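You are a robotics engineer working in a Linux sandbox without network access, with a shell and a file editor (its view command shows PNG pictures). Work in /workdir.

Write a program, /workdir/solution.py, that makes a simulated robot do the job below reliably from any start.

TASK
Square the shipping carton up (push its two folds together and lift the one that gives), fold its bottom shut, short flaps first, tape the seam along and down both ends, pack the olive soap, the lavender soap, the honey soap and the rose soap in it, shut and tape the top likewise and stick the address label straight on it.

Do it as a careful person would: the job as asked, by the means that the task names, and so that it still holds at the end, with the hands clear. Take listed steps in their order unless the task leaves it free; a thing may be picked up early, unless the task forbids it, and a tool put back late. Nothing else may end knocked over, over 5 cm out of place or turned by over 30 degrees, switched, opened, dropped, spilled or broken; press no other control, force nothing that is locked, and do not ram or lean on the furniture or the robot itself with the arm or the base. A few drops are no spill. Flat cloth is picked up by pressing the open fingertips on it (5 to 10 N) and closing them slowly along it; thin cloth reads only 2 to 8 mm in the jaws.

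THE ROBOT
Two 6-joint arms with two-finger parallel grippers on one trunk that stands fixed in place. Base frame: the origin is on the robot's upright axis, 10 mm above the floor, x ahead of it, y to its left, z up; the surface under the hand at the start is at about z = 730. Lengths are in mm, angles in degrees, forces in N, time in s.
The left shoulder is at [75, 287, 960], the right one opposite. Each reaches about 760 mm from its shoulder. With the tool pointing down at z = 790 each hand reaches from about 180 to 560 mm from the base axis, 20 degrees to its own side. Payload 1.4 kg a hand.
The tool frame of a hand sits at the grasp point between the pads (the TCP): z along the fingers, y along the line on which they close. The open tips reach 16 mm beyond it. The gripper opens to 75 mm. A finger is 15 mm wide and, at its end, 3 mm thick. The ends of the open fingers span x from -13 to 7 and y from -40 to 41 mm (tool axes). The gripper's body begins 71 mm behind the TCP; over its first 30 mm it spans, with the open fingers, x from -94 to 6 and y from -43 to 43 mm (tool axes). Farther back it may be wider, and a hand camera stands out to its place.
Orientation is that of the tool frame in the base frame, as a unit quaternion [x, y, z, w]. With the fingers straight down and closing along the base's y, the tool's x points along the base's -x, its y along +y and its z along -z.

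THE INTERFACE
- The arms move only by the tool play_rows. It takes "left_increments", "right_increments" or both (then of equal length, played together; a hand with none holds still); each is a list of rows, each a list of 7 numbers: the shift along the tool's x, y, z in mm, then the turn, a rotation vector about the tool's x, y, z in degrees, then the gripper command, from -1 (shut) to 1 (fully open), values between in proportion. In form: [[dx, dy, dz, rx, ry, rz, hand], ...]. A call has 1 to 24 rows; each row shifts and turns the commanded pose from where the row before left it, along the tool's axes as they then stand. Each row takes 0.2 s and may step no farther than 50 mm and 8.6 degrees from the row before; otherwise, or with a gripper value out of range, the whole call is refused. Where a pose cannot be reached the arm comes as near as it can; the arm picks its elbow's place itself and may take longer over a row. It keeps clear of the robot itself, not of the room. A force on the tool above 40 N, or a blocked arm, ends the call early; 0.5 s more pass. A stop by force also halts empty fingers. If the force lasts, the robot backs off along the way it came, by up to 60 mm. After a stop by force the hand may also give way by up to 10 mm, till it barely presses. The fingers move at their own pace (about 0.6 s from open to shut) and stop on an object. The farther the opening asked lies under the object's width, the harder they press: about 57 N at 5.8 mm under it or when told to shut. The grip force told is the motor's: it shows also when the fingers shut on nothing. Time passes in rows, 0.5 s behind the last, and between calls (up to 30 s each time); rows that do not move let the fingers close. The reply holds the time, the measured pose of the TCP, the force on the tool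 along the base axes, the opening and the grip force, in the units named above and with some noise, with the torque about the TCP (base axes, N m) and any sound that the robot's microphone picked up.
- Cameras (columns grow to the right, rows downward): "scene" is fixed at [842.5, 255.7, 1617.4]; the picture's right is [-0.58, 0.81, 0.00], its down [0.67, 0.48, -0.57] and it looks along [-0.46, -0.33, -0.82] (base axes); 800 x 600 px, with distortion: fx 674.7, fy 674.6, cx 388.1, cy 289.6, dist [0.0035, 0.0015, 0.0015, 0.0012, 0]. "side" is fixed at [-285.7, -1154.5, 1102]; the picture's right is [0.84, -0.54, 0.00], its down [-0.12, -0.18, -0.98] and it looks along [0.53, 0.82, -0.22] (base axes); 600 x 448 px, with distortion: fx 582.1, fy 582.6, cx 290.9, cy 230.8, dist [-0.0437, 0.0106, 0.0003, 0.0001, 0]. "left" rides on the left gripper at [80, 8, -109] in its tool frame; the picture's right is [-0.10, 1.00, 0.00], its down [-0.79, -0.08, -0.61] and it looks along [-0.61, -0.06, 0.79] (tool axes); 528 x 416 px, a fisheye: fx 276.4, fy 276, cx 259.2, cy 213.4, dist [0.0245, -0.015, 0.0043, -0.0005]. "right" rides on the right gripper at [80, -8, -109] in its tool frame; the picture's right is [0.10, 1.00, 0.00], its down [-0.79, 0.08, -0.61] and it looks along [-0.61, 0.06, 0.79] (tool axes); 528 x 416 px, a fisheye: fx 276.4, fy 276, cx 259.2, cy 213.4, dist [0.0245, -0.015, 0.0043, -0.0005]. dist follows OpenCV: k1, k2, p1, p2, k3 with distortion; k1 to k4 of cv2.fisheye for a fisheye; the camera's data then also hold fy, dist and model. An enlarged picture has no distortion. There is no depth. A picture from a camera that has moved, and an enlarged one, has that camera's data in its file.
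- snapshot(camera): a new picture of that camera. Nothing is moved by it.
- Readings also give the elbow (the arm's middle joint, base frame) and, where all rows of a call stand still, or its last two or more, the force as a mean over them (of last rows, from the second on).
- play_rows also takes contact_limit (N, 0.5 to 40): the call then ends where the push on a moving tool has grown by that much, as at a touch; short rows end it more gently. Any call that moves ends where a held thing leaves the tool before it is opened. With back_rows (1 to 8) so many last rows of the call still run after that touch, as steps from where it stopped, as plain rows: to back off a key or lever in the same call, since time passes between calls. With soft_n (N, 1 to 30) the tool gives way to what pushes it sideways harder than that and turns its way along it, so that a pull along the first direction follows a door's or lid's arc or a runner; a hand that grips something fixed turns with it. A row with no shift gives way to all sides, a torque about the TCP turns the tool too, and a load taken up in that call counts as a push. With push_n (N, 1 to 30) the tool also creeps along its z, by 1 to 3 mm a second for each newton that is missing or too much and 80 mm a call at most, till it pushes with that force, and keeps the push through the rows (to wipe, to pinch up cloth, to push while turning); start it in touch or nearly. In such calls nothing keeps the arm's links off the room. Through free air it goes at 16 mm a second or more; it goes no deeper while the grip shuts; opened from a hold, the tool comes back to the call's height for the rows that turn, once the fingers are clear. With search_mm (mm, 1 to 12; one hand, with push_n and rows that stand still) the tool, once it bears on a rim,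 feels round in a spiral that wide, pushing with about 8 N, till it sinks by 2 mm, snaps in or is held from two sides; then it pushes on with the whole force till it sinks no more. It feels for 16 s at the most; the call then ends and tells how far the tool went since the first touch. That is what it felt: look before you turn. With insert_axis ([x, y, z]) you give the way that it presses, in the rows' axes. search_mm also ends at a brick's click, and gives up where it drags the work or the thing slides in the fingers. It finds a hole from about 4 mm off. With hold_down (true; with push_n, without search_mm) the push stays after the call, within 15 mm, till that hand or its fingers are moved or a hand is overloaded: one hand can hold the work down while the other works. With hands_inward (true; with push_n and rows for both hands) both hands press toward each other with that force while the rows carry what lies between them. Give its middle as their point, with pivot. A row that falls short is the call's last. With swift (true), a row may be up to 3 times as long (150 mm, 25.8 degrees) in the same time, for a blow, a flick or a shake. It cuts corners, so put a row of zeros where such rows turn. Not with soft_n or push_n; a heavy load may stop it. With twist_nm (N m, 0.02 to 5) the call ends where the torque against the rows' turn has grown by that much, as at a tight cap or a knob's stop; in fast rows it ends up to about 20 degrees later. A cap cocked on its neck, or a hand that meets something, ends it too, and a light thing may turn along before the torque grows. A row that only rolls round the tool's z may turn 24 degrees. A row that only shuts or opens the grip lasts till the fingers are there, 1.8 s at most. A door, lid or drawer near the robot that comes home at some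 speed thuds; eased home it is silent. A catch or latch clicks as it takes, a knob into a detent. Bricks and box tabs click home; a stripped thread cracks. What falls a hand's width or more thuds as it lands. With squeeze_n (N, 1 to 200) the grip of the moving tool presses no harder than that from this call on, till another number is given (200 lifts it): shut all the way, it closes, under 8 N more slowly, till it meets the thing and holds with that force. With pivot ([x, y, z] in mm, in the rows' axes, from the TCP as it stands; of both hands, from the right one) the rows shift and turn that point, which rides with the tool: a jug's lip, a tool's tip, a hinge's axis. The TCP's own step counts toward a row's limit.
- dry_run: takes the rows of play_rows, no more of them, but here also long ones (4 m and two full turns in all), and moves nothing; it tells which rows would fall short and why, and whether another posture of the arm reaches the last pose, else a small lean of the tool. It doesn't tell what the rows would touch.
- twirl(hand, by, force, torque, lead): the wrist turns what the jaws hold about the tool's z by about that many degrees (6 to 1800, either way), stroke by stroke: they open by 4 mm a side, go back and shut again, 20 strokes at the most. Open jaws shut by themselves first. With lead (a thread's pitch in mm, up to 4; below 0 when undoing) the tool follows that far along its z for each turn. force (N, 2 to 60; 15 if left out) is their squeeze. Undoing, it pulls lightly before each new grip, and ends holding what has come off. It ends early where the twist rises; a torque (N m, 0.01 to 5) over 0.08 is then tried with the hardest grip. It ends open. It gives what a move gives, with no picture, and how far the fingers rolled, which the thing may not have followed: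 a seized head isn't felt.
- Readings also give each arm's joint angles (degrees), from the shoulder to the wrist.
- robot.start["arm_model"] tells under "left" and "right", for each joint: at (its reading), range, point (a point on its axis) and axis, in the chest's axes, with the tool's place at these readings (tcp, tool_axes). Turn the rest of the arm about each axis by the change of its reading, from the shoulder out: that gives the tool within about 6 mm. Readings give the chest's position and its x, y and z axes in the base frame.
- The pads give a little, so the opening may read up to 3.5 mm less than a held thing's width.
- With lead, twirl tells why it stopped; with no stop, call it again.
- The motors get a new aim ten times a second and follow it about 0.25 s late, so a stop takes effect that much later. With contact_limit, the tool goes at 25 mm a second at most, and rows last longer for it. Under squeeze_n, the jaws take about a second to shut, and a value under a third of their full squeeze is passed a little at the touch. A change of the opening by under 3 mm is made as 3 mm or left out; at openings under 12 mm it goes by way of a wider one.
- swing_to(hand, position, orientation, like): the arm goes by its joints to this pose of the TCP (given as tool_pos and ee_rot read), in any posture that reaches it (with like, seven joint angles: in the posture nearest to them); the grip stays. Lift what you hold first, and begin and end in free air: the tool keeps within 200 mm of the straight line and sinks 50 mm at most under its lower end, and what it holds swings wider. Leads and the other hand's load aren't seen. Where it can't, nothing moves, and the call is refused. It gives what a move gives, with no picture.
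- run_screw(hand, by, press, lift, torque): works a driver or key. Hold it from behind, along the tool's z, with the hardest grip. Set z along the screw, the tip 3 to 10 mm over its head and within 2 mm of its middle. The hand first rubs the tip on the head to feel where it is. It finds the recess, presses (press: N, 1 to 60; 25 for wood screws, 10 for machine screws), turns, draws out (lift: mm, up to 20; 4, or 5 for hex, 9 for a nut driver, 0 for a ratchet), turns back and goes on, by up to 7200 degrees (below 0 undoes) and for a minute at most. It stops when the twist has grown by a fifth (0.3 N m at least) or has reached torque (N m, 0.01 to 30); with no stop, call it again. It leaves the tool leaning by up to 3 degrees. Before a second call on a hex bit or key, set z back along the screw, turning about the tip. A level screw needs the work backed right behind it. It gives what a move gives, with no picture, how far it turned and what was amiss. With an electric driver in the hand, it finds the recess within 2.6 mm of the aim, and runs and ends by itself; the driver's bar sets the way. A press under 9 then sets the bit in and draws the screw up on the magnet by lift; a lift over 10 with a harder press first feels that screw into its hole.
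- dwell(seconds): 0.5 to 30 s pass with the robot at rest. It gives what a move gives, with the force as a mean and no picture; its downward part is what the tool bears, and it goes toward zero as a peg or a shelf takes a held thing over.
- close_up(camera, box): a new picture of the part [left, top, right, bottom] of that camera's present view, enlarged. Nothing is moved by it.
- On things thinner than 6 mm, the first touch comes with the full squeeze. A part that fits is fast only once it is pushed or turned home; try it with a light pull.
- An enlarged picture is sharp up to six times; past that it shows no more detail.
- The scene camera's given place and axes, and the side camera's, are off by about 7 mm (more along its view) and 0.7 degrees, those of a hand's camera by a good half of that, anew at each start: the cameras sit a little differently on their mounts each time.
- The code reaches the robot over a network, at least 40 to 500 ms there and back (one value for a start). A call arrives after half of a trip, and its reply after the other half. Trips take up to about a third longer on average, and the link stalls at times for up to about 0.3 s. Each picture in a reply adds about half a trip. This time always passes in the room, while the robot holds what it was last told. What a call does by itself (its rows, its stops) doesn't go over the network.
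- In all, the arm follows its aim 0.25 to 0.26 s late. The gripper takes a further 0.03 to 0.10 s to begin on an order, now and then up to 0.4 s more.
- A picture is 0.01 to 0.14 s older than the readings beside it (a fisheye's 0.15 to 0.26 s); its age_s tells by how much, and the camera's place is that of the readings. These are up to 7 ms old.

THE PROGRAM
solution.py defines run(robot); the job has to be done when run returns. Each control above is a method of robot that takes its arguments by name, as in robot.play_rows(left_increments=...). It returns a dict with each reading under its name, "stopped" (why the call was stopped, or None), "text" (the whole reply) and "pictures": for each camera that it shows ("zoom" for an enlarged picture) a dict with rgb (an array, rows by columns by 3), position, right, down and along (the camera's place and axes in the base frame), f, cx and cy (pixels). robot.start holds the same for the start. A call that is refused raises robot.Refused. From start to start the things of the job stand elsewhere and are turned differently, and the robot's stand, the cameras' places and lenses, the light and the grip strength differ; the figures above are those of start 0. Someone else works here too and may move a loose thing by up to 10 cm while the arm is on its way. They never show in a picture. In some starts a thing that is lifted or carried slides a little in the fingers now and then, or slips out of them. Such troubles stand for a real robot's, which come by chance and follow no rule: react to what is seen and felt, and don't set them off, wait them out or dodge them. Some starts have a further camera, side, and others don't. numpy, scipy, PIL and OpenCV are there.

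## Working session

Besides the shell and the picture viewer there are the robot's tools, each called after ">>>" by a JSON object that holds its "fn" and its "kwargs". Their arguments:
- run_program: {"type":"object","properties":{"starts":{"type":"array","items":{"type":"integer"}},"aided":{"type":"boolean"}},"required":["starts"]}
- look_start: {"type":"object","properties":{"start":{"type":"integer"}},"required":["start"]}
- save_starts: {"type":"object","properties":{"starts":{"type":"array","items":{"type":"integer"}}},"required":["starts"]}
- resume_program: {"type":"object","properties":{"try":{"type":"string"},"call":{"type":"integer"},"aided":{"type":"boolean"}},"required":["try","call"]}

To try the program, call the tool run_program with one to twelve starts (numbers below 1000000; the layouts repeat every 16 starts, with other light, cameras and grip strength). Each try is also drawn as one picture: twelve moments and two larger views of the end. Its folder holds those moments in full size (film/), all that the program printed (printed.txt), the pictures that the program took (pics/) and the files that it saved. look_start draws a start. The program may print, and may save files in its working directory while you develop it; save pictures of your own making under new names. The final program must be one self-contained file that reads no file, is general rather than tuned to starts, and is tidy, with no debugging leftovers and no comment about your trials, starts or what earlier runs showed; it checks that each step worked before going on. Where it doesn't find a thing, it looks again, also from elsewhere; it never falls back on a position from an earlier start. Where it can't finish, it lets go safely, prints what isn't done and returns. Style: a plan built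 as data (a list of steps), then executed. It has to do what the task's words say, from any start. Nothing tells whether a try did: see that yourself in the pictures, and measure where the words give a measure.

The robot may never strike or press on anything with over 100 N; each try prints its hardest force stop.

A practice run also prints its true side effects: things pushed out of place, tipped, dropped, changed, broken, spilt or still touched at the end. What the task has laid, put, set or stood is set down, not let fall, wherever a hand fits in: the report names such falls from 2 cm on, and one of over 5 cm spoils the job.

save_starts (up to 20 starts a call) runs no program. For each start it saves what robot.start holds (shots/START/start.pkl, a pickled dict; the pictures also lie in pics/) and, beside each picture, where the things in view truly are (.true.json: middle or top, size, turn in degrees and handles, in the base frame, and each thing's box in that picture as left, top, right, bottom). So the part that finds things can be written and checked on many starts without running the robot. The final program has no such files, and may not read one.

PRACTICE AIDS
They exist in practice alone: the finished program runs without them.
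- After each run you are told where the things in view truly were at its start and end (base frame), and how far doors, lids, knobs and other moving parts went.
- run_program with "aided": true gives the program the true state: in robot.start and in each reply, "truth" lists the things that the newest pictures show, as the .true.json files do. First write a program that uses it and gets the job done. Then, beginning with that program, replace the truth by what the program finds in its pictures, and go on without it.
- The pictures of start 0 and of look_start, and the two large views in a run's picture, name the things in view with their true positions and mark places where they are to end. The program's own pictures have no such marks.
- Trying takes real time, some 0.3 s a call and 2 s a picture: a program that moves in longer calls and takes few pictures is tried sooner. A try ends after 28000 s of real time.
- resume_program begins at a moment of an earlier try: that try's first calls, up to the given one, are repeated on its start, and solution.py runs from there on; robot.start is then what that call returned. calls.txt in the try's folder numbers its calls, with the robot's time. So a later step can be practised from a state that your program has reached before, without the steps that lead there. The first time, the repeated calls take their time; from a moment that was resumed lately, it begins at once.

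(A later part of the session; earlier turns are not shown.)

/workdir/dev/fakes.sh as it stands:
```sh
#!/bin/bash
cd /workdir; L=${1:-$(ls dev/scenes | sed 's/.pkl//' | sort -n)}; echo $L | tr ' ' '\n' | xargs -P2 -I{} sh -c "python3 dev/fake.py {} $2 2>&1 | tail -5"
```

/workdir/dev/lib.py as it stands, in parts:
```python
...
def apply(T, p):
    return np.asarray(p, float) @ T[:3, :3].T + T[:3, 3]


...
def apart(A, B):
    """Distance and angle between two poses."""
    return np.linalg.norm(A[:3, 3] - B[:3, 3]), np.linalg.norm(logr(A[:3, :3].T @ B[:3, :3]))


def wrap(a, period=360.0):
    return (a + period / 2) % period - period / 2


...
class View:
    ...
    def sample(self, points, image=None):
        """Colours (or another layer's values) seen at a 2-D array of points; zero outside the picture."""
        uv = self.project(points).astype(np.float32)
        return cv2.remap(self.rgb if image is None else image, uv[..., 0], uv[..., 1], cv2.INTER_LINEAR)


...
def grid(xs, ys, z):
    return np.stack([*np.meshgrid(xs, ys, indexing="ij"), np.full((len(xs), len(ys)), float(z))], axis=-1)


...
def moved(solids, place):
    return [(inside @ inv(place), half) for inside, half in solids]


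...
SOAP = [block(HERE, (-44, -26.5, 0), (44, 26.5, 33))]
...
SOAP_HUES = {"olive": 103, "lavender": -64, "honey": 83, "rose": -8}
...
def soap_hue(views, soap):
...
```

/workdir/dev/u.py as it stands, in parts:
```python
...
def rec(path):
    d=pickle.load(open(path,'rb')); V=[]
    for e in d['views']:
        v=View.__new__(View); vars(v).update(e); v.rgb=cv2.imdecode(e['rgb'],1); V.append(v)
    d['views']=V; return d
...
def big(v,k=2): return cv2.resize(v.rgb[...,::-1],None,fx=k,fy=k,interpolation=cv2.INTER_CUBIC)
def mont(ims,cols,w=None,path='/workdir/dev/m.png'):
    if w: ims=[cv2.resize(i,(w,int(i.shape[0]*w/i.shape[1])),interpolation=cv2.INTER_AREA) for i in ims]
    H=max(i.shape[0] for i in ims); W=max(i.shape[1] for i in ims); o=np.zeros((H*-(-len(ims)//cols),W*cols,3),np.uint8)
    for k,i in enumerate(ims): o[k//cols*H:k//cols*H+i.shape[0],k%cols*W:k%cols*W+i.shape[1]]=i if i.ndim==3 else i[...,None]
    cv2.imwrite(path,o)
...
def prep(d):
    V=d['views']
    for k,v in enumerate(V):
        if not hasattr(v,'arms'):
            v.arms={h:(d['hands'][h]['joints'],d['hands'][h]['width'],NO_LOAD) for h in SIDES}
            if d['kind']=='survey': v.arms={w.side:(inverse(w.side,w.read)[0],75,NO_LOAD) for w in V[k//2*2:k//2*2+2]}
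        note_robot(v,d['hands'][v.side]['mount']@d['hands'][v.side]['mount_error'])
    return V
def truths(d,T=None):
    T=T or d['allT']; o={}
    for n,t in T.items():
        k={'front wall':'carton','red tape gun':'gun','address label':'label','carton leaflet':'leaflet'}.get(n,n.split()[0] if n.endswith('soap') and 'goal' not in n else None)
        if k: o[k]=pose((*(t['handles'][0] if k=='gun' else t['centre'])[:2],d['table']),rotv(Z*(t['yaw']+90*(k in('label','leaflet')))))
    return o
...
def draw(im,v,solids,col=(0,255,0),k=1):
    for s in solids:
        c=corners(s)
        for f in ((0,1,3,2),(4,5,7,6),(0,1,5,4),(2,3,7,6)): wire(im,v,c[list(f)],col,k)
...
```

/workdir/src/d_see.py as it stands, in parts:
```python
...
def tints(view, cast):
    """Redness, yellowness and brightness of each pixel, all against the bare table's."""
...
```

```bash
cd /workdir; cat src/dd_things.py; cat src/e_job.py
```

```text
# ---------------------------------------------------------------- the things on the table
# Each has a frame on the table's top.

HERE = np.eye(4)


def drum(middle, radius, low, high):
    return [block(pose((*middle, 0), rotv(Z * a)), (-radius, -0.26 * radius, low), (radius, 0.26 * radius, high))
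            for a in range(0, 180, 30)]


# The flat carton: the origin lies under the middle of its lower long wall, x points to the fold that gives.
FLAT = [block(HERE, (-111, -121, 0), (261, 121, 10))]
# The tape gun: the origin lies under its handle, x points to the roller.
GUN_RED = [block(HERE, (-74, -11.5, 13), (51, 11.5, 45))] + drum((115, 25), 36, 49, 55)
GUN_ROLL = drum((115, 25), 54, 5, 53)
GUN = [GUN_RED[0], block(HERE, (55, -31, 0), (170, 80, 55)), block(HERE, (170, -46, 0), (233, 14, 55))]
# The label: x runs along it toward the feeder's back; its first 24 mm hang free.
LABEL = [block(HERE, (-45, -30, 74.5), (45, 30, 75.5))]
FEEDER = LABEL + [block(HERE, (-14, -59, 0), (92, 59, 75)), block(HERE, (-22, -50, 70), (-14, 50, 75))]
LEAFLET = [block(turn(Z, way) @ shift(-96, 0, 0) @ turn(Y, 20), (0, -210, 0), (5, 210, 282)) for way in (0, 180)]
SOAP = [block(HERE, (-44, -26.5, 0), (44, 26.5, 33))]
SOAP_ON_SIDE = [block(HERE, (-44, -16.5, 0), (44, 16.5, 53))]
SOAP_HUES = {"olive": 103, "lavender": -64, "honey": 83, "rose": -8}
WALLS = [block(HERE, (-900, 0, -700), (1500, 400, 1500)), block(HERE, (840, -1500, -700), (1500, 0, 1500))]


class Kind:
    """How a rigid thing looks: pairs of a colour and the solids that have it, where to cut them, how they may be turned."""

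    def __init__(self, solids, looks, heights, yaws, least=0.35):
        self.solids, self.looks, self.heights, self.yaws = solids, looks, heights, yaws
        self.least = least  # the share of it that has to show


KINDS = {
    "leaflet": Kind(LEAFLET, [(paper_look, LEAFLET[:1])], (10, 70, 130, 190, 250), range(-60, 61, 4), 0.15),
    "carton": Kind(FLAT, [(card_look, FLAT)], (6,), range(-150, 30, 5)),
    "gun": Kind(GUN, [(red_look, GUN_RED), (roll_look, GUN_ROLL)], (35, 51), range(0, 360, 10)),
    "label": Kind(FEEDER, [(paper_look, LABEL)], (75,), range(-90, 90, 10)),
    **{name: Kind(SOAP, [(soap_look, SOAP)], (8, 28), range(-90, 90, 10)) for name in SOAP_HUES},
}


def soap_hue(views, soap):
    ends = apply(soap, grid((-38, -30, 30, 38), (-16, 0, 16), 26))
    colour = np.zeros(2)
    for view in views:
        sure = view.sample(ends, view.clear) * (view.place[2, 3] - soap[2, 3])**2 / apart(view.place, soap)[0]**3
        colour += [(view.sample(ends, tint) * sure).sum() for tint in view.tints[:2]]
    return heading(colour)


class Scene:
    """Where the things lie, as last seen."""

    def __init__(self, rig):
        self.rig, self.places, self.corner, self.casts = rig, {}, None, {}

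    def __getitem__(self, name):
        return self.places[name]

    def note(self, name, place, solids=None):
        self.places[name] = place
        self.rig.things[name] = moved(solids or KINDS[name].solids, place)

    def forget(self, name):
        self.rig.things.pop(name, None)

    def inland(self, points):
        """How far points lie inside the table's edges."""
        p = apply(inv(self.corner), points)
        return np.minimum.reduce([p[..., 0], 840 - p[..., 0], -p[..., 1], 1390 + p[..., 1]])

    def on_table(self, eye, rays):
        return self.inland(eye + rays * (self.rig.table - eye[2]) / np.minimum(rays[..., 2:], -1e-3)) > 8

    def layers(self, name, views, look, middle=None):
        others = [solid for other, own in self.rig.things.items() if other not in (name, "walls") for solid in own]
        return [evidence(view, look, others, middle, self.on_table) for view in views]

    def find_table(self, views):
        self.casts = {side: colour_cast([view for view in views if view.side == side], self.rig.table) for side in SIDES}
        for view in views:
            view.tints = tints(view, self.casts[view.side])
        self.corner = table_corner(views, self.rig.table, [])
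        self.note("walls", self.corner, WALLS)

    def place_of(self, name, views, near):
        kind, where = KINDS[name], {}
        middle = None if near is None else near[:3, 3] + kind.heights[0] * Z
        shapes = [(self.layers(name, views, look, middle), solids) for look, solids in kind.looks]
        place, shown, amiss = None, 0, 1
        if near is not None:
            where["area"] = np.add.outer(near[:2, 3], (-130, 130))
            place, shown, amiss = settle(views, shapes, near)
        if shown < 0.6 or amiss > 0.04:
            other = settle(views, shapes, search(views, shapes, kind.heights, self.rig.table, yaws=kind.yaws, **where))
            place, shown, amiss = other if other[1] - 3 * other[2] > shown - 3 * amiss + 0.05 else (place, shown, amiss)
        if name in SOAP_HUES and amiss > 0.06:
            on_side = settle(views, [(shapes[0][0], SOAP_ON_SIDE)], place)
            place, shown, amiss = on_side if on_side[2] < amiss / 2 else (place, shown, amiss)
        log_fit(self, name, views, near, place, shown, amiss)
        return place if shown > kind.least and amiss < 0.2 * shown else None

    def which_soap(self, hue, sought):
        """Of two soaps that are much alike, it is rather the one that is sought or has not been seen yet."""
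        return min(SOAP_HUES, key=lambda name: abs(wrap(SOAP_HUES[name] - hue)) - 25 * (name == sought) - 25 * (name not in self.places))

    def find(self, name, views, near=None):
        """Note where a thing is, anywhere or near a pose; tells whether it was found."""
        for _ in SOAP_HUES:
            place = self.place_of(name, views, near)
            if place is None:
                break
            found = self.which_soap(soap_hue(views, place), name) if name in SOAP_HUES else name
            self.note(found, place)
            if found == name:
                return True
        return False


# ---------------------------------------------------------------- what is known of the work

SIGHTS = np.array([turn(Z, way) @ turn(X, -90 - steep) @ turn(Z, roll) @ shift(0, 0, -1) @ turn(X, -14)
                   for way in range(0, 360, 15) for steep in (30, 42, 54, 66, 78) for roll in range(-90, 91, 30)])
OVERVIEW = ((450, 250), (450, 0), (450, -250), (450, -500), (680, -400), (380, -720))
RAKES = fingertips(Z, 12)
RESTS = np.array([(out, back, 110, 65, 0, 0) for out in (0, -20, 15, -40) for back in (-20, -35)])  # the right arm's


class Job:
    def __init__(self, robot):
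        self.rig = Rig(robot)
        self.scene = Scene(self.rig)
        self.lying, self.shear, self.fold_level = None, 2, 0.0
        self.box, self.rim, self.flaps, self.taped = None, None, [0, 0, 0, 0], None
        self.sites, self.attempt, self.gun_amiss = {}, 0, False
        self.packed, self.handled = [], None
        self.peeled, self.label = None, None

    def look(self, side):
        view, hand = self.rig.look(side), self.rig[side]
        note_robot(view, hand.mount @ hand.mount_error)
        view.tints = tints(view, self.scene.casts[side])
        return view

    def sight(self, side, points, steep, far, earlier, toward):
        """The best pose from which a hand's camera sees some points, and how much it is disliked."""
        rig, hand, room = self.rig, self.rig[side], self.rig.room(side)
        cameras = np.concatenate([SIGHTS] * 3)
        reach = np.repeat(vec(1, 0.85, 1.2) * far, len(SIGHTS))
        dislike = np.abs(np.degrees(np.arcsin(cameras[:, 2, 3])) - steep) / 4 + np.abs(reach - far) / 40
        dislike -= 25 * cameras[:, :3, 3] @ toward
        cameras[:, :3, 3] = points.mean(0) + cameras[:, :3, 3] * reach[:, None]
        poses = cameras @ inv(hand.mount)
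        q, margin = inverse(side, poses)
        q, poses, eyes, dislike = (a[margin > 4] for a in (q, poses, cameras[:, :3, 3], dislike))
        if not len(q):
            return np.inf, side, None
        screens = [solid for own in rig.things.values() if distance(points, own).min() > 12 for solid in own]
        unseen = hidden(eyes, points, room.other[0][0], room.other[1] + 10)
        unseen |= entry(eyes[:, None], points - eyes[:, None], screens) < 1
        clearance = room.clearance(side, q, 75, hand.load)
        dislike += np.abs(q - hand.joints).max(1) / 30 + 20 * unseen.mean(1) + np.maximum(0, 45 - clearance) / 3
        dislike += 1000 * (clearance < 12) + sum(15 * step(np.linalg.norm(eyes - view.place[:3, 3], axis=1), 250, 50)
                                                 for view in earlier)
        return dislike.min(), side, poses[dislike.argmin()]

    def watch(self, sides, points, steep=60, far=380, earlier=(), toward=(0, 0, 0)):
        """A picture of some points by one of the given hands, from elsewhere than some earlier ones."""
        rig = self.rig
        sights = [self.sight(side, np.array(points), steep, far, earlier, vec(*toward)) for side in sides]
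        dislike, side, T = min(sights, key=lambda sight: sight[0])
        check(dislike < 500, "no camera gets a good view")
        rig.travel(side, T)
        if rig[side].opening < 70 and not rig[side].holds:
            rig.grip({side: 75})
        rig.rest()
        return self.look(side)

    def free(self, side, coming=()):
        """Take a hand up and out of the other's way, also of some poses that the other is going to take."""
        rig, hand, other = self.rig, self.rig[side], self.rig[OTHER[side]]
        poses = forward(side, RESTS * (1 if side == "right" else vec(-1, 1, 1, 1, 1, 1)))
        centres, radii = sweep(other.side, [other.pose, *coming], 75, other.load)
        marks = sum(Room(rig.table, rig.solids(), (centres, radii + margin)).ease(side, poses[:, None], 75, hand.load)
                    for margin in (0, 50))
        rest = poses[(marks - np.arange(len(poses))).argmax()]
        if sum(apart(rest, hand.goal)) > 5:
            rig.travel(side, rest)

    def approach(self, paths, opening):
        """Bring hands to the beginnings of their paths; any other hand gets out of the way."""
        rig = self.rig
        for side in SIDES:
            other = OTHER[side]
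            if side not in paths or other in paths and rig.room(other, *rig.things).ease(other, [paths[other][:1]])[0] < 15:
                self.free(side, paths[other])
        rig.grip(opening if isinstance(opening, dict) else dict.fromkeys(paths, opening))
        for side, path in paths.items():
            rig.travel(side, path[0])

    def either_hand(self, paths, what, opening, dislike, without=()):
        """The hand and the number of the path that are easiest, of some paths at the carton.

        A rehearsal, which leaves some things out, asks for a margin that the work itself may use up."""
        room = Room(self.rig.table, self.rig.solids("carton", *without))
        marks = np.array([room.ease(side, paths, opening) for side in SIDES])
        check(marks.max() > (1 if without else -6), f"no hand has a clear way to {what}")
        side, k = np.unravel_index(np.where(marks < 1, marks - 999, marks - dislike).argmax(), marks.shape)
        return SIDES[side], k

    def overview(self):
        return [self.watch(SIDES, [(*spot, self.rig.table)], 66, 420) for spot in OVERVIEW]

    def seek(self, name, sides=SIDES):
        """Find a rigid thing again: where it last was, then from elsewhere, then all over the table."""
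        scene, views = self.scene, []
        points = np.vstack([corners(solid) for solid in moved(KINDS[name].solids, scene[name])])
        for far in (330, 400):
            views.append(self.watch(sides, points, 68, far, views))
            if scene.find(name, views, scene[name]):
                return True
        return scene.find(name, views + self.overview())

    def see(self, name, sides=SIDES):
        check(self.seek(name, sides), f"the {name} is not to be seen")

    def confirm(self, side, name):
        """See from a hand over a thing that it still lies where it did."""
        scene, before = self.scene, self.scene[name]
        self.rig.rest()
        check(scene.find(name, [self.look(side)], before), f"the {name} is no longer under the hand")
        if name in SOAP_HUES and apart(before, scene[name])[1] > 90:
            scene.note(name, scene[name] @ turn(Z, 180))
        gap, angle = apart(before, scene[name])
        check(gap < 15 and angle < 10, f"the {name} has been moved")

    def hover(self, side, name, grasp, opening):
        """Go over a thing, ready to take it."""
        self.rig[side].opening = opening
        self.rig.travel(side, shift(0, 0, 60) @ self.scene[name] @ grasp)
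        self.confirm(side, name)

    def rake(self, name, points):
        """Draw a thing that no hand can take toward the robot, with shut fingertips set down behind one of its points."""
        rig, place = self.rig, self.scene[name]
        outline = np.vstack([corners(solid) for solid in rig.things[name]])
        rooms = [Room(rig.table, rig.solids(*without)) for without in ((), (name,))]
        for veer, point, side, behind in product((0, -35, 35), apply(place, points), SIDES, (35, 55, 75, 95)):
            way = level(heading(point - ARM_BASE[side]) + veer)
            before, after = (distance(outline - far * way, rig.solids(name)).min() for far in (0, 70))
            if after < min(before, 5) or self.scene.inland(point - 90 * way) < 10:
                continue
            paths = np.array([shift(*(point + far * way)[:2], rig.table + up)
                              for far, up in ((behind, 80), (behind, 14), (-50, 14), (-35, 14), (-35, 80))]) @ RAKES[:, None]
            paths = paths[inverse(side, paths[:, 1])[1] > 2]
            marks = np.minimum(rooms[0].ease(side, paths[:, :2]), rooms[1].ease(side, paths[:, 2:]))
            if marks.max(initial=0) > 3:
                path = paths[np.where(marks > 3, marks - 30 * paths[:, 0, 2, 2], -99).argmax()]
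                log('  rake', side[0], I(point), veer, behind, 'tilt', round(math.degrees(math.acos(-path[0, 2, 2]))))
                self.approach({side: path}, 0)
                rig.move({side: path[1:]}, speed=60)
                DEV(self, 'raked', [side], point, 420)
                return self.scene.note(name, pose(-70 * way) @ place)
        raise Trouble(f"no hand can move the {name}")

    def note_tube(self, lying, shear):
        self.lying, self.shear = lying, shear
        self.rig.things["carton"] = tube_solids(lying, shear)

    def note_box(self, box=None, flaps=None, shear=None):
        self.box = self.box if box is None else box
        self.flaps = self.flaps if flaps is None else list(flaps)
        self.shear = shear or self.shear
        self.rig.things["carton"] = carton_solids(self.box, self.rim, self.flaps, self.shear)

    def see_carton(self, sides=SIDES, worked=(), doubt=lambda: False):
        """Find the carton again, lying or standing, and the angles of the flaps that were worked on."""
        views = []
        for allowed in (0.12, 0.2, 0.3):
            before = self.lying if self.box is None else self.box
            if self.box is None:
                points = np.vstack([corners(solid) for solid in tube_solids(self.lying, self.shear)])
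                views.append(self.watch(sides, points, 55, 420, views, -0.4 * self.lying[:3, 1]))
            else:
                self.note_box()
                points = apply(self.box, [(x, y, self.rim) for x in (-110, 0, 110) for y in (-75, 75)])
                views.append(self.watch(sides, points, earlier=views))
            layers = self.scene.layers("carton", views, packed_look if self.packed else card_look, points.mean(0))
            if self.box is None:
                *state, shown, amiss = fit_tube(views, layers, self.lying, self.shear)
                log_carton(self, views, state, shown, amiss, worked)
                self.note_tube(*state)
            else:
                *state, shown, amiss = fit_box(views, layers, self.box, self.rim, self.flaps, self.shear, worked)
                log_carton(self, views, state, shown, amiss, worked)
                self.note_box(*state)
            surprise = vec(*apart(before, state[0])) @ (1, 2) > 60 or len(views) == 1 and doubt()
            if shown > 0.4 and amiss < allowed * shown and not surprise:
                return views
        raise Trouble("the carton is not to be made out")
```

```bash
cd /workdir; (SHOW=FAIL timeout 570 dev/fakes.sh "112 97 114 115 116 117 102 119 104 121 106 123 124 125 126 111" > dev/fakes.out 2>&1; cat dev/fakes.out | cut -c1-220)
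```

```text
L112 robot 977s cpu 49s 
L97 robot 1023s cpu 65s 
L114 robot 947s cpu 41s 
L115 robot 984s cpu 46s 
L116 robot 940s cpu 42s 
L117 robot 1143s cpu 57s 
L102 robot 988s cpu 57s 
L119 robot 949s cpu 38s 
L104 robot 214s cpu 72s FAIL #7 bring before the hands: no hand has a clear way to a flap @tow_box>pinch_flap>pinch_way>either_hand><lambda>>check
L121 robot 939s cpu 72s 
L106 robot 942s cpu 36s 
L123 robot 929s cpu 44s 
L124 robot 972s cpu 52s 
L125 robot 959s cpu 44s 
L126 robot 996s cpu 61s 
L111 robot 994s cpu 63s 
```

```bash
cd /workdir; cat dev/t39.py; cat dev/u.py | head -70; grep -n "rose\|honey" runs/080_start117/log.txt | head -30
```

```text
from u import *
d=rec('../runs/080_start126/rec_0299_gun.pkl'); V=prep(d); st=d['state']['scene']
for v in V: v.tints=tints(v,st['casts'][v.side])
rig=types.SimpleNamespace(table=d['table'],things=d['things']); sc=Scene(rig); vars(sc).update(st)
kind=KINDS['gun']; near=d['near']; shapes=[(sc.layers('gun',V,l,near[:3,3]+35*Z),s) for l,s in kind.looks]
p,a,b=settle(V,shapes,near); print(I(p[:2,3]),heading(p[:3,0]),a,b)
im=big(V[0]); draw(im,V[0],moved(GUN_RED[:1]+GUN_ROLL,near),k=2); draw(im,V[0],moved(GUN_RED[:1]+GUN_ROLL,d['place']),(0,0,255),k=2); mont([im],1,700)
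import sys,os; sys.path.insert(0,'/workdir/dev')
from lib import *
import pickle,glob
np.set_printoptions(precision=1,suppress=True,linewidth=200)
def views(path):
    out=[]
    for d in pickle.load(open(path,'rb')):
        v=View.__new__(View); vars(v).update(d); out.append(v)
    return out
def plan_view(v,F,xr,yr,z,res=0.5,grid=20):
    xs=np.arange(xr[0],xr[1],res); ys=np.arange(yr[1],yr[0],-res)
    G=np.stack([*np.meshgrid(xs,ys),np.full((len(ys),len(xs)),float(z))],-1)
    im=v.sample(apply(F,G))[...,::-1].copy(); o=im.copy()
    if grid:
        for x in range(int(np.ceil(xr[0]/grid))*grid,xr[1],grid):
            u=int(round((x-xr[0])/res)); cv2.line(o,(u,0),(u,9999),(0,255,0) if x else (0,255,255)); cv2.putText(im,str(x),(u+1,10),0,.33,(255,255,255))
        for y in range(int(np.ceil(yr[0]/grid))*grid,yr[1],grid):
            u=int(round((yr[1]-y)/res)); cv2.line(o,(0,u),(9999,u),(0,255,0) if y else (0,255,255)); cv2.putText(im,str(y),(1,u-1),0,.33,(255,255,255))
    return cv2.addWeighted(im,.75,o,.25,0)
def why(side,P,solids,opening=0,other=None,load=NO_LOAD):
    q,m=inverse(side,np.array(P)); print('q',q,'margin',m)
    print('solids',[Room(0,[s]).clearance(side,q,opening,load).round() for s in solids], 'other',Room(0,[],other).clearance(side,q,opening,load).round())
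def rec(path):
    d=pickle.load(open(path,'rb')); V=[]
    for e in d['views']:
        v=View.__new__(View); vars(v).update(e); v.rgb=cv2.imdecode(e['rgb'],1); V.append(v)
    d['views']=V; return d
def wire(im,v,P,col=(0,255,0),k=1,closed=True):
    P=np.asarray(P,float); Q=np.concatenate([np.linspace(a,b,8) for a,b in zip(P,np.roll(P,-1,0) if closed else P[1:])])
    cv2.polylines(im,[(((v.project(Q)+.5)*k-.5)*16).astype(np.int32)],False,col,1,cv2.LINE_AA,4)
def big(v,k=2): return cv2.resize(v.rgb[...,::-1],None,fx=k,fy=k,interpolation=cv2.INTER_CUBIC)
def mont(ims,cols,w=None,path='/workdir/dev/m.png'):
    if w: ims=[cv2.resize(i,(w,int(i.shape[0]*w/i.shape[1])),interpolation=cv2.INTER_AREA) for i in ims]
    H=max(i.shape[0] for i in ims); W=max(i.shape[1] for i in ims); o=np.zeros((H*-(-len(ims)//cols),W*cols,3),np.uint8)
    for k,i in enumerate(ims): o[k//cols*H:k//cols*H+i.shape[0],k%cols*W:k%cols*W+i.shape[1]]=i if i.ndim==3 else i[...,None]
    cv2.imwrite(path,o)
def tpose(t): return pose(t['centre'],rotv(Z*t['yaw']))
def top(t): s=vec(*t['size'])/2; return apply(tpose(t),[s*(a,b,1) for a,b in ((-1,-1),(1,-1),(1,1),(-1,1))])
import types,time,warnings; warnings.simplefilter('ignore')
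def prep(d):
    V=d['views']
    for k,v in enumerate(V):
        if not hasattr(v,'arms'):
            v.arms={h:(d['hands'][h]['joints'],d['hands'][h]['width'],NO_LOAD) for h in SIDES}
            if d['kind']=='survey': v.arms={w.side:(inverse(w.side,w.read)[0],75,NO_LOAD) for w in V[k//2*2:k//2*2+2]}
        note_robot(v,d['hands'][v.side]['mount']@d['hands'][v.side]['mount_error'])
    return V
def truths(d,T=None):
    T=T or d['allT']; o={}
    for n,t in T.items():
        k={'front wall':'carton','red tape gun':'gun','address label':'label','carton leaflet':'leaflet'}.get(n,n.split()[0] if n.endswith('soap') and 'goal' not in n else None)
        if k: o[k]=pose((*(t['handles'][0] if k=='gun' else t['centre'])[:2],d['table']),rotv(Z*(t['yaw']+90*(k in('label','leaflet')))))
    return o
def I(v): return ','.join(str(int(round(a))) for a in v)
def draw(im,v,solids,col=(0,255,0),k=1):
    for s in solids:
        c=corners(s)
        for f in ((0,1,3,2),(4,5,7,6),(0,1,5,4),(2,3,7,6)): wire(im,v,c[list(f)],col,k)
import lib; lib.log_fit=lib.log=lambda *a:None
22:  [130] honey r d 1,-1,0 q 97/0
23:  shift honey l -> 600,110 -30
24:  [135] honey l d -2,0,-1 q 93/3
25:  [147] rose r d 1,0,0 q 97/0
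26:  [147] rose r d -134,-54,-80 q 13/0
27:  [151] rose l d -128,-53,-83 q 20/0
28:  weak rose 0.3 0.0
29:TROUBLE [169] the rose is not to be seen @make_room>see
31:  [180] honey r d -197,-61,-72 q 21/0
32:  [183] honey l d -131,-53,-81 q 18/0
33:  shift honey l -> 600,110 -30
34:  [205] honey l d 1,-2,-2 q 96/2
35:  [217] rose r d 1,0,0 q 98/0
36:  shift rose l -> 640,190 -45
37:  [221] rose l d -3,0,0 q 88/0
132:  [606] honey l d 4,1,1 q 96/1
134:  shift honey l -> 420,210 -30
135:  [609] honey l d 1,-1,0 q 97/2
136:  [621] honey l d -2,-1,0 q 94/0
139:  [639] rose l d -1,5,1 q 98/0
141:  shift rose l -> 420,210 -30
142:  [642] rose l d 2,-1,0 q 97/1
143:TROUBLE [644] the rose soap is not in the fingers @pack>fetch_soap>shift_soap>carry_soap
145:  [656] rose l d 8,28,-3 q 98/0
147:  shift rose l -> 420,210 -30
148:  [660] rose l d 1,-1,0 q 96/1
149:  [673] rose l d 1,-3,0 q 92/0
```

```bash
cd /workdir; cat src/d_see.py; cat > dev/t42.py <<'E'
from u import *
import re
out=[]
for f in sorted(glob.glob('../runs/0[78][08]_start*/rec_*.pkl')):
    k=f.split('_')[-1][:-4]
    if k not in SOAP_HUES: continue
    d=rec(f)
    try: V=prep(d); st=d['state']['scene']
    except Exception as e: continue
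    for v in V: v.tints=tints(v,st['casts'][v.side])
    P=d['place']; T=truths(d)
    if P is None: continue
    n=min(SOAP_HUES,key=lambda n:apart(T[n],P)[0] if n in T else 999); gap=apart(T[n],P)[0]
    if gap>40: continue
    ends=apply(P,grid((-38,-30,30,38),(-16,0,16),26)); v=V[-1]
    w=v.sample(ends,v.clear); c=[(v.sample(ends,t)*w).sum()/max(w.sum(),1e-6) for t in v.tints[:3]]
    out.append((f[8:20],f[-20:],n,soap_hue(V,P),*c,v.side))
pickle.dump(out,open('/tmp/hues.pkl','wb'))
for n in SOAP_HUES:
    h=np.array([o[3] for o in out if o[2]==n]); print(n,len(h),np.percentile(h,[0,2,10,50,90,98,100]))
for o in out:
    if abs(wrap(o[3]-SOAP_HUES[o[2]]))>14: print(o[:3],round(o[3]),np.round(o[4:7],2).tolist(),o[7])
E
cd dev; time python3 t42.py
```

```text
# ---------------------------------------------------------------- seeing

CUBE = np.array(list(product((-1, 1), repeat=3)), float)


def corners(solid):
    return apply(inv(solid[0]), CUBE * solid[1])


def moved(solids, place):
    return [(inside @ inv(place), half) for inside, half in solids]


def entry(eye, rays, solids):
    """After how many of their lengths rays first meet one of the solids."""
    first = np.full(rays.shape[:-1], np.inf)
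    for inside, half in solids:
        start, along = apply(inside, eye), 1 / (rays @ inside[:3, :3].T + 1e-12)
        near, far = (-start * along - half * np.abs(along)).max(-1), (-start * along + half * np.abs(along)).min(-1)
        first = np.where((near < far) & (far > 0), np.minimum(first, near), first)
    return first


def tints(view, cast):
    """Redness, yellowness and brightness of each pixel, all against the bare table's."""
    light = np.log(cv2.GaussianBlur(view.rgb.astype(np.float32), (0, 0), 0.6) + 10)
    unclipped = step(light.max(-1), 5.58, 5.5)
    red, yellow = (light[..., k] - light[..., k + 1] - float(cast[k]) * unclipped for k in (0, 1))
    table = light[..., 1][(view.clear > 0.9) & (red + yellow < -0.03) & (red < 0.03)]
    return red, yellow, light[..., 1] - (np.percentile(table, 60) if table.size > 500 else 4.8)


def colour_cast(views, table):
    """By how much a camera shows the table redder and yellower than it is."""
    points = grid(np.arange(400, 650, 8), np.arange(-450, 300, 8), table)
    seen = np.vstack([np.stack([view.sample(points, tint) for tint in tints(view, (0, 0))], -1)
                      [view.sample(points, view.clear) > 0.9] for view in views])
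    warmth = seen[:, 0] + seen[:, 1]
    return np.median(seen[warmth < np.percentile(warmth, 15) + 0.08, :2], axis=0) - (-0.04, -0.11)


def card_look(red, yellow, bright):
    shade = np.clip(bright, -0.6, 0)
    return 2 * step(red + yellow + 0.3 * shade, 0.05, 0.28) * step(yellow + 0.1 * shade, 0.02, 0.12) * step(red, -0.05, 0) - 1


def soap_look(red, yellow, bright):
    shade = np.minimum(bright, 0)
    return 2 * np.maximum.reduce([step(red + 0.3 * shade, 0.03, 0.12), step(yellow + 0.3 * shade, 0.02, 0.2),
                                  step(red - yellow, 0.17, 0.27), step(bright, 0.3, 0.6)]) - 1


def packed_look(*tint):
    return np.maximum(card_look(*tint), 0.7 * soap_look(*tint) - 0.3)


def paper_look(red, yellow, bright):
    return (2 * step(bright, 0.1, 0.5) - 1) * step(np.maximum(red, yellow), 0.14, 0.07)


def red_look(red, yellow, bright):
    own = step(red - np.abs(yellow), 0.08, 0.28)
    return own - (1 - own) * step(yellow, 0.25, 0.1) * step(bright, 0.65, 0.35)


def roll_look(red, yellow, bright):
    return 2 * np.maximum(step(red + yellow, 0.1, 0.45), step(bright, 0.2, 0.6)) - 1


def orange_look(red, yellow, bright):
    warm = step(red + yellow, 0.2, 0.5)
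    return warm * step(red - yellow, 0.28, 0.08) - (1 - warm) * step(bright, 0.65, 0.35)


def table_look(red, yellow, bright):
    return 2 * step(red + yellow, 0.08, -0.06) - 1


def note_robot(view, mount):
    """Mark the pixels that the robot itself does not fill."""
    size = view.rgb.shape[1::-1]
    eye, tool = view.place[:3, 3], view.place @ inv(mount)
    view.sparse_rays = view.rays(grid(np.arange(1.5, size[0], 4), np.arange(1.5, size[1], 4), 0)[..., :2].swapaxes(0, 1))
    joints, width, load = view.arms[OTHER[view.side]]
    centres, radii = bulk(OTHER[view.side], joints + ZERO_ERRORS[OTHER[view.side]], width, load)
    clear = ~hidden(eye, eye + 2000 * view.sparse_rays.reshape(-1, 3), centres, radii + 12)
    clear = clear.reshape(view.sparse_rays.shape[:2]) & np.isinf(entry(eye, view.sparse_rays, [BEAM]))
    clear &= np.isinf(entry(eye, view.sparse_rays, [block(tool, (-100, -92, -220), (14, 92, -61))]))
    clear &= view.sparse_rays @ view.place[:3, 2] > cs(60)
    view.clear = cv2.resize(clear.astype(np.float32), size)
    half = view.arms[view.side][1] / 2
    for s in (-1, 1):
        finger = [(x, s * (half + y), z) for x, thickness, z in (*FINGER, (8, 38, -64)) for y in (0, thickness)]
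        outline = cv2.convexHull(view.project(apply(tool, finger)).astype(np.int32))
        cv2.polylines(cv2.fillConvexPoly(view.clear, outline, 0), [outline], True, 0, int(view.focal[0] / 40))


def evidence(view, look, others=(), middle=None, inland=None):
    """For each pixel: 1 where a thing shows, -1 where it surely is not, 0 where something else may hide it."""
    layer = (look(*view.tints) * view.clear).astype(np.float32)
    eye, rays = view.place[:3, 3], view.sparse_rays
    met = entry(eye, rays, [(inside, half + 3) for inside, half in others])
    seen = np.isinf(met) if middle is None else met > np.linalg.norm(middle - eye)
    plain = np.isinf(met) if inland is None else np.isinf(met) & inland(eye, rays)
    seen, plain = (cv2.resize(mask.astype(np.float32), layer.shape[::-1]) for mask in (seen, plain))
    return seen * np.minimum(layer, layer * (0.3 + 0.7 * plain))


def from_above(views, layers, points):
    """The evidence of several views at a grid of points, the nearer and steeper ones counting more."""
    total, weights = 0, 0.03
    for view, layer in zip(views, layers):
        away = points - view.place[:3, 3]
        weight = 300 * np.abs(away[..., 2]) / (away**2).sum(-1)
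        total, weights = total + weight * view.sample(points, layer), weights + weight * view.sample(points, view.clear)
    return (total / weights).astype(np.float32)


def search(views, shapes, heights, table, area=((100, 1000), (-800, 650)), yaws=range(0, 360, 10), cell=5.0):
    """The pose on the table at which cuts through a thing take in most evidence; shapes pairs layers with solids."""
    reach = int(max(np.linalg.norm(corners(solid)[:, :2], axis=1).max() for _, own in shapes for solid in own) / cell) + 1
    xs, ys = (np.arange(low - reach * cell, high + reach * cell, cell) for low, high in area)
    offsets = cell * np.arange(-reach, reach + 1)
    scores = np.zeros((len(yaws), len(xs), len(ys)))
    for (layers, solids), height in product(shapes, heights):
        seen = from_above(views, layers, grid(xs, ys, table + height))
        for k, yaw in enumerate(yaws):
            cut = step(distance(grid(offsets, offsets, height) @ rotv(Z * yaw), solids), cell / 2, -cell / 2)
            scores[k] += cv2.filter2D(seen, -1, cut, borderType=cv2.BORDER_CONSTANT)
    scores = scores[:, reach:-reach, reach:-reach]
    k, i, j = np.unravel_index(scores.argmax(), scores.shape)
    return pose((xs[i + reach], ys[j + reach], table), rotv(Z * yaws[k]))


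class Window:
    """A view's evidence round one point, without the lens's distortion."""

    def __init__(self, view, layer, middle, radius):
        self.eye = view.place[:3, 3]
        far = np.linalg.norm(middle - self.eye)
        self.axes = axes(middle - self.eye, view.place[:3, 1])
        wide = min(radius / far, 1.2)
        self.half = int(np.clip(1.5 * view.focal[0] * wide, 30, 170))
        self.focal = self.half / wide
        offsets = np.arange(-self.half, self.half + 1)
        self.layer = view.sample(self.eye + grid(offsets, offsets, self.focal).swapaxes(0, 1) @ self.axes.T, layer)
        self.weight = 300 * far / self.focal**2  # a cell's area, counted more from close by
        self.far = far

    def cover(self, parts, screens=()):
        """The evidence inside the outline of some convex parts, each given by its corners.

        Screens are flat, and hide the parts from that side from which their corners run clockwise."""
        mask = np.zeros(self.layer.shape, np.uint8)
        for k, part in enumerate([*parts, *(screen for screen in screens if np.linalg.det(screen[:3] - self.eye) > 0)]):
            p = (part - self.eye) @ self.axes
            uv = 16 * (self.half + self.focal * p[:, :2] / np.maximum(p[:, 2:], 10))
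            cv2.fillConvexPoly(mask, cv2.convexHull(uv.astype(np.int32)), int(k < len(parts)), shift=4)
        return self.layer[mask.view(bool)]

    def telling(self, parts):
        return np.abs(np.append(self.cover(parts), 0)).mean()**3 / self.far


def climb(score, start, steps, rounds=6):
    """The best values near a start, found in ever finer steps."""
    best, most = vec(*start), score(vec(*start))
    single = np.eye(len(best))
    tries = [s * d for d in single for s in (1, -1)]
    tries += [s * single[i] + t * single[j] for i in range(min(len(best), 4)) for j in range(i) for s in (1, -1) for t in (1, -1)]
    for size in 0.5 ** np.arange(rounds):
        for _ in range(15):
            before = most
            for way in tries:
                values = best + size * way * steps
                if (got := score(values)) > most:
                    best, most = values, got
            if most == before:
                break
    return best


def fit(views, layers, shape, start, steps, margin=50, stiffness=0.0):
    """Bring a thing's outline onto the evidence. shape gives, for some values, the convex parts that go with each
    set of layers. Tells the values and the shares of the outline that speak for and against them."""
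    points = np.vstack([part for parts in shape(vec(*start)) for part in parts])
    middle = (points.min(0) + points.max(0)) / 2
    radius = np.linalg.norm(points - middle, axis=1).max() + margin
    windows = [[Window(view, layer, middle, radius) for view, layer in zip(views, own)] for own in layers]

    def covers(values):
        return [[w.weight * w.cover(parts) for w in own] for own, parts in zip(windows, shape(values))]

    telling = np.argsort([-w.telling(shape(vec(*start))[0]) for w in windows[0]])[:7]
    windows = [[own[k] for k in telling] for own in windows]
    values = climb(lambda v: sum(cover.sum() for own in covers(v) for cover in own) - np.abs(stiffness * (v - start)).sum(),
                   start, steps)
    inside = np.concatenate([[0]] + [w.cover(parts) for own, parts in zip(windows, shape(values)) for w in own])
    return values, np.mean(np.maximum(inside, 0)), np.mean(inside < -0.5)


def without_edges(view, solids):
    """The clear pixels of a view, but for those along the edges that some solids show."""
    eye, mask = view.place[:3, 3], view.clear.copy()
    points = np.vstack([np.linspace(own[a], own[a | bit], 60) for own in map(corners, solids)
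                        for a in range(8) for bit in (1, 2, 4) if not a & bit])
    for u, v in view.project(points[entry(eye, points - eye, solids) > 0.98]):
        cv2.circle(mask, (round(u), round(v)), 4, 0, -1)
    return mask


def edge_support(view, mask, edges, solids):
    """The length of some edges along which the picture shows a step or a line, less some for where it shows none."""
    eye = view.place[:3, 3]
    points = np.linspace(edges[:, 0], edges[:, 1], 14, axis=1)[:, 1:-1]
    along = edges[:, 1:] - edges[:, :1]
    across = np.cross(points - eye, along)
    length = np.linalg.norm(across, axis=-1) / np.linalg.norm(points - eye, axis=-1)
    across /= np.linalg.norm(across, axis=-1, keepdims=True)
    a, b, c = (view.sample(points + d * across, view.tints[2]) for d in (-4, 0, 4))
    strength = step(np.abs(a - c) + 0.5 * np.abs(b - (a + c) / 2), 0.02, 0.3)
    shown = view.sample(points, mask) * (entry(eye, points - eye, solids) > 0.98)
    return ((strength - 0.3) * shown * length).mean(1).sum()


def slid(place, values):
    """A pose moved on the level: ahead, to its left and round."""
    flat = pose(place[:3, 3], rotv(Z * heading(place[:3, 0])))
    return flat @ pose((*values[:2], 0), rotv(Z * values[2])) @ inv(flat) @ place


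def settle(views, shapes, place):
    """The pose near a given one at which a rigid thing fits best, and the shares for and against it."""
    parts = [np.array([corners(solid) for solid in solids]) for _, solids in shapes]
    values, shown, amiss = fit(views, [layers for layers, _ in shapes],
                               lambda v: [apply(slid(place, v), own) for own in parts], (0, 0, 0), (6, 6, 4))
    return slid(place, values), shown, amiss


def table_corner(views, table, things):
    """The table's near left corner: x runs inland from its front edge, y outward over its left edge."""
    layers = [evidence(view, table_look, things) for view in views]
    cell, best = 5.0, (-np.inf, None)
    xs, ys = np.arange(-100, 900, cell), np.arange(-700, 1000, cell)
    seen = from_above(views, layers, grid(xs, ys, table))
    for yaw in np.arange(-40, 40, 0.5):
        points = grid(xs, ys, table) @ rotv(Z * yaw).T
        at = ((points[..., :2] - (xs[0], ys[0])) / cell).astype(np.float32)
        turned = cv2.remap(seen, at[..., 1], at[..., 0], cv2.INTER_LINEAR)
        band = np.r_[-np.ones(8), 0, np.ones(8)]
        front = cv2.filter2D(turned, -1, band[:, None]).cumsum(1)
        left = cv2.filter2D(turned, -1, -band[None])[::-1].cumsum(0)[::-1]
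        if (front + left).max() > best[0]:
            best = ((front + left).max(), pose(points.reshape(-1, 3)[(front + left).argmax()], rotv(Z * yaw)))
    return best[1]
olive 85 [ 92.7  94.5  95.9 101.8 105.3 106.  106.3]
lavender 64 [-73.2 -72.7 -71.  -66.8 -57.3 -52.8 -47.8]
honey 78 [69.2 69.8 71.1 76.8 86.1 90.  90.3]
rose 70 [-40.4 -21.8 -14.6  -7.5   1.9   9.   21.7]
('078_start101', '01/rec_0134_rose.pkl', 'rose') 9 [0.28999999165534973, 0.05000000074505806, 0.3100000023841858] left
('078_start102', '02/rec_0113_rose.pkl', 'rose') -25 [0.09000000357627869, -0.03999999910593033, 0.6200000047683716] left
('078_start104', '04/rec_0509_rose.pkl', 'rose') 9 [0.25999999046325684, 0.03999999910593033, 0.6000000238418579] left
('078_start106', 'ec_0437_lavender.pkl', 'lavender') -48 [0.09000000357627869, -0.10000000149011612, 0.6100000143051147] left
('080_start117', '17/rec_0217_rose.pkl', 'rose') 22 [0.09000000357627869, 0.03999999910593033, 0.7699999809265137] right
('080_start117', '17/rec_0221_rose.pkl', 'rose') 7 [0.28999999165534973, 0.029999999329447746, 0.33000001311302185] left
('080_start124', '24/rec_0480_rose.pkl', 'rose') -40 [0.019999999552965164, -0.019999999552965164, 0.6399999856948853] left
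real	0m13.268s
user	0m21.530s
sys	0m1.854s
```

```bash
cd /workdir/dev; ls ../runs/080_start117/rec_01[34]*; cat > t43.py <<'E'
from u import *
ims=[]
for f in ['../runs/080_start117/rec_0147_rose.pkl','../runs/080_start117/rec_0217_rose.pkl','../runs/080_start124/rec_0480_rose.pkl','../runs/080_start117/rec_0130_honey.pkl']:
    d=rec(f); V=prep(d); st=d['state']['scene']
    for v in V: v.tints=tints(v,st['casts'][v.side])
    P=d['near']; v=V[-1]
    ends=apply(P,grid((-38,-30,30,38),(-16,0,16),26)); print(st['casts'],soap_hue(V,P)); print(v.sample(ends).reshape(-1,3).T)
    im=big(v); draw(im,v,moved(SOAP,P),k=2); ims.append(im)
mont(ims,2,500)
E
python3 t43.py
```

```text
../runs/080_start117/rec_0130_honey.pkl
../runs/080_start117/rec_0135_honey.pkl
../runs/080_start117/rec_0147_rose.pkl
{'left': array([0.1, 0.1]), 'right': array([0. , 0.1])} 63.41156565405595
[[255 253 255 254 255 251 252 253 253 253 255 255]
 [248 251 255 244 254 251 244 248 247 247 249 253]
 [240 247 251 236 245 240 232 237 239 237 241 244]]
{'left': array([0.1, 0.1]), 'right': array([0. , 0.1])} 21.71104590447309
[[255 255 254 254 255 254 254 255 255 254 255 254]
 [228 241 239 225 235 234 230 231 233 230 229 228]
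 [218 233 231 216 227 224 221 222 224 221 220 218]]
{'left': array([0., 0.]), 'right': array([0., 0.])} -40.79269256488281
[[255 255 255 255 255 255 253 254 254 255 255 255]
 [254 253 253 255 255 250 244 244 244 247 239 245]
 [254 255 255 255 255 255 253 252 253 255 247 254]]
{'left': array([0.1, 0.1]), 'right': array([0. , 0.1])} 90.1228772974227
[[251 255 254 255 255 255 254 255 254 255 255 255]
 [252 255 254 255 255 255 254 255 255 255 255 255]
 [160 166 162 149 154 159 150 152 153 148 152 154]]
```

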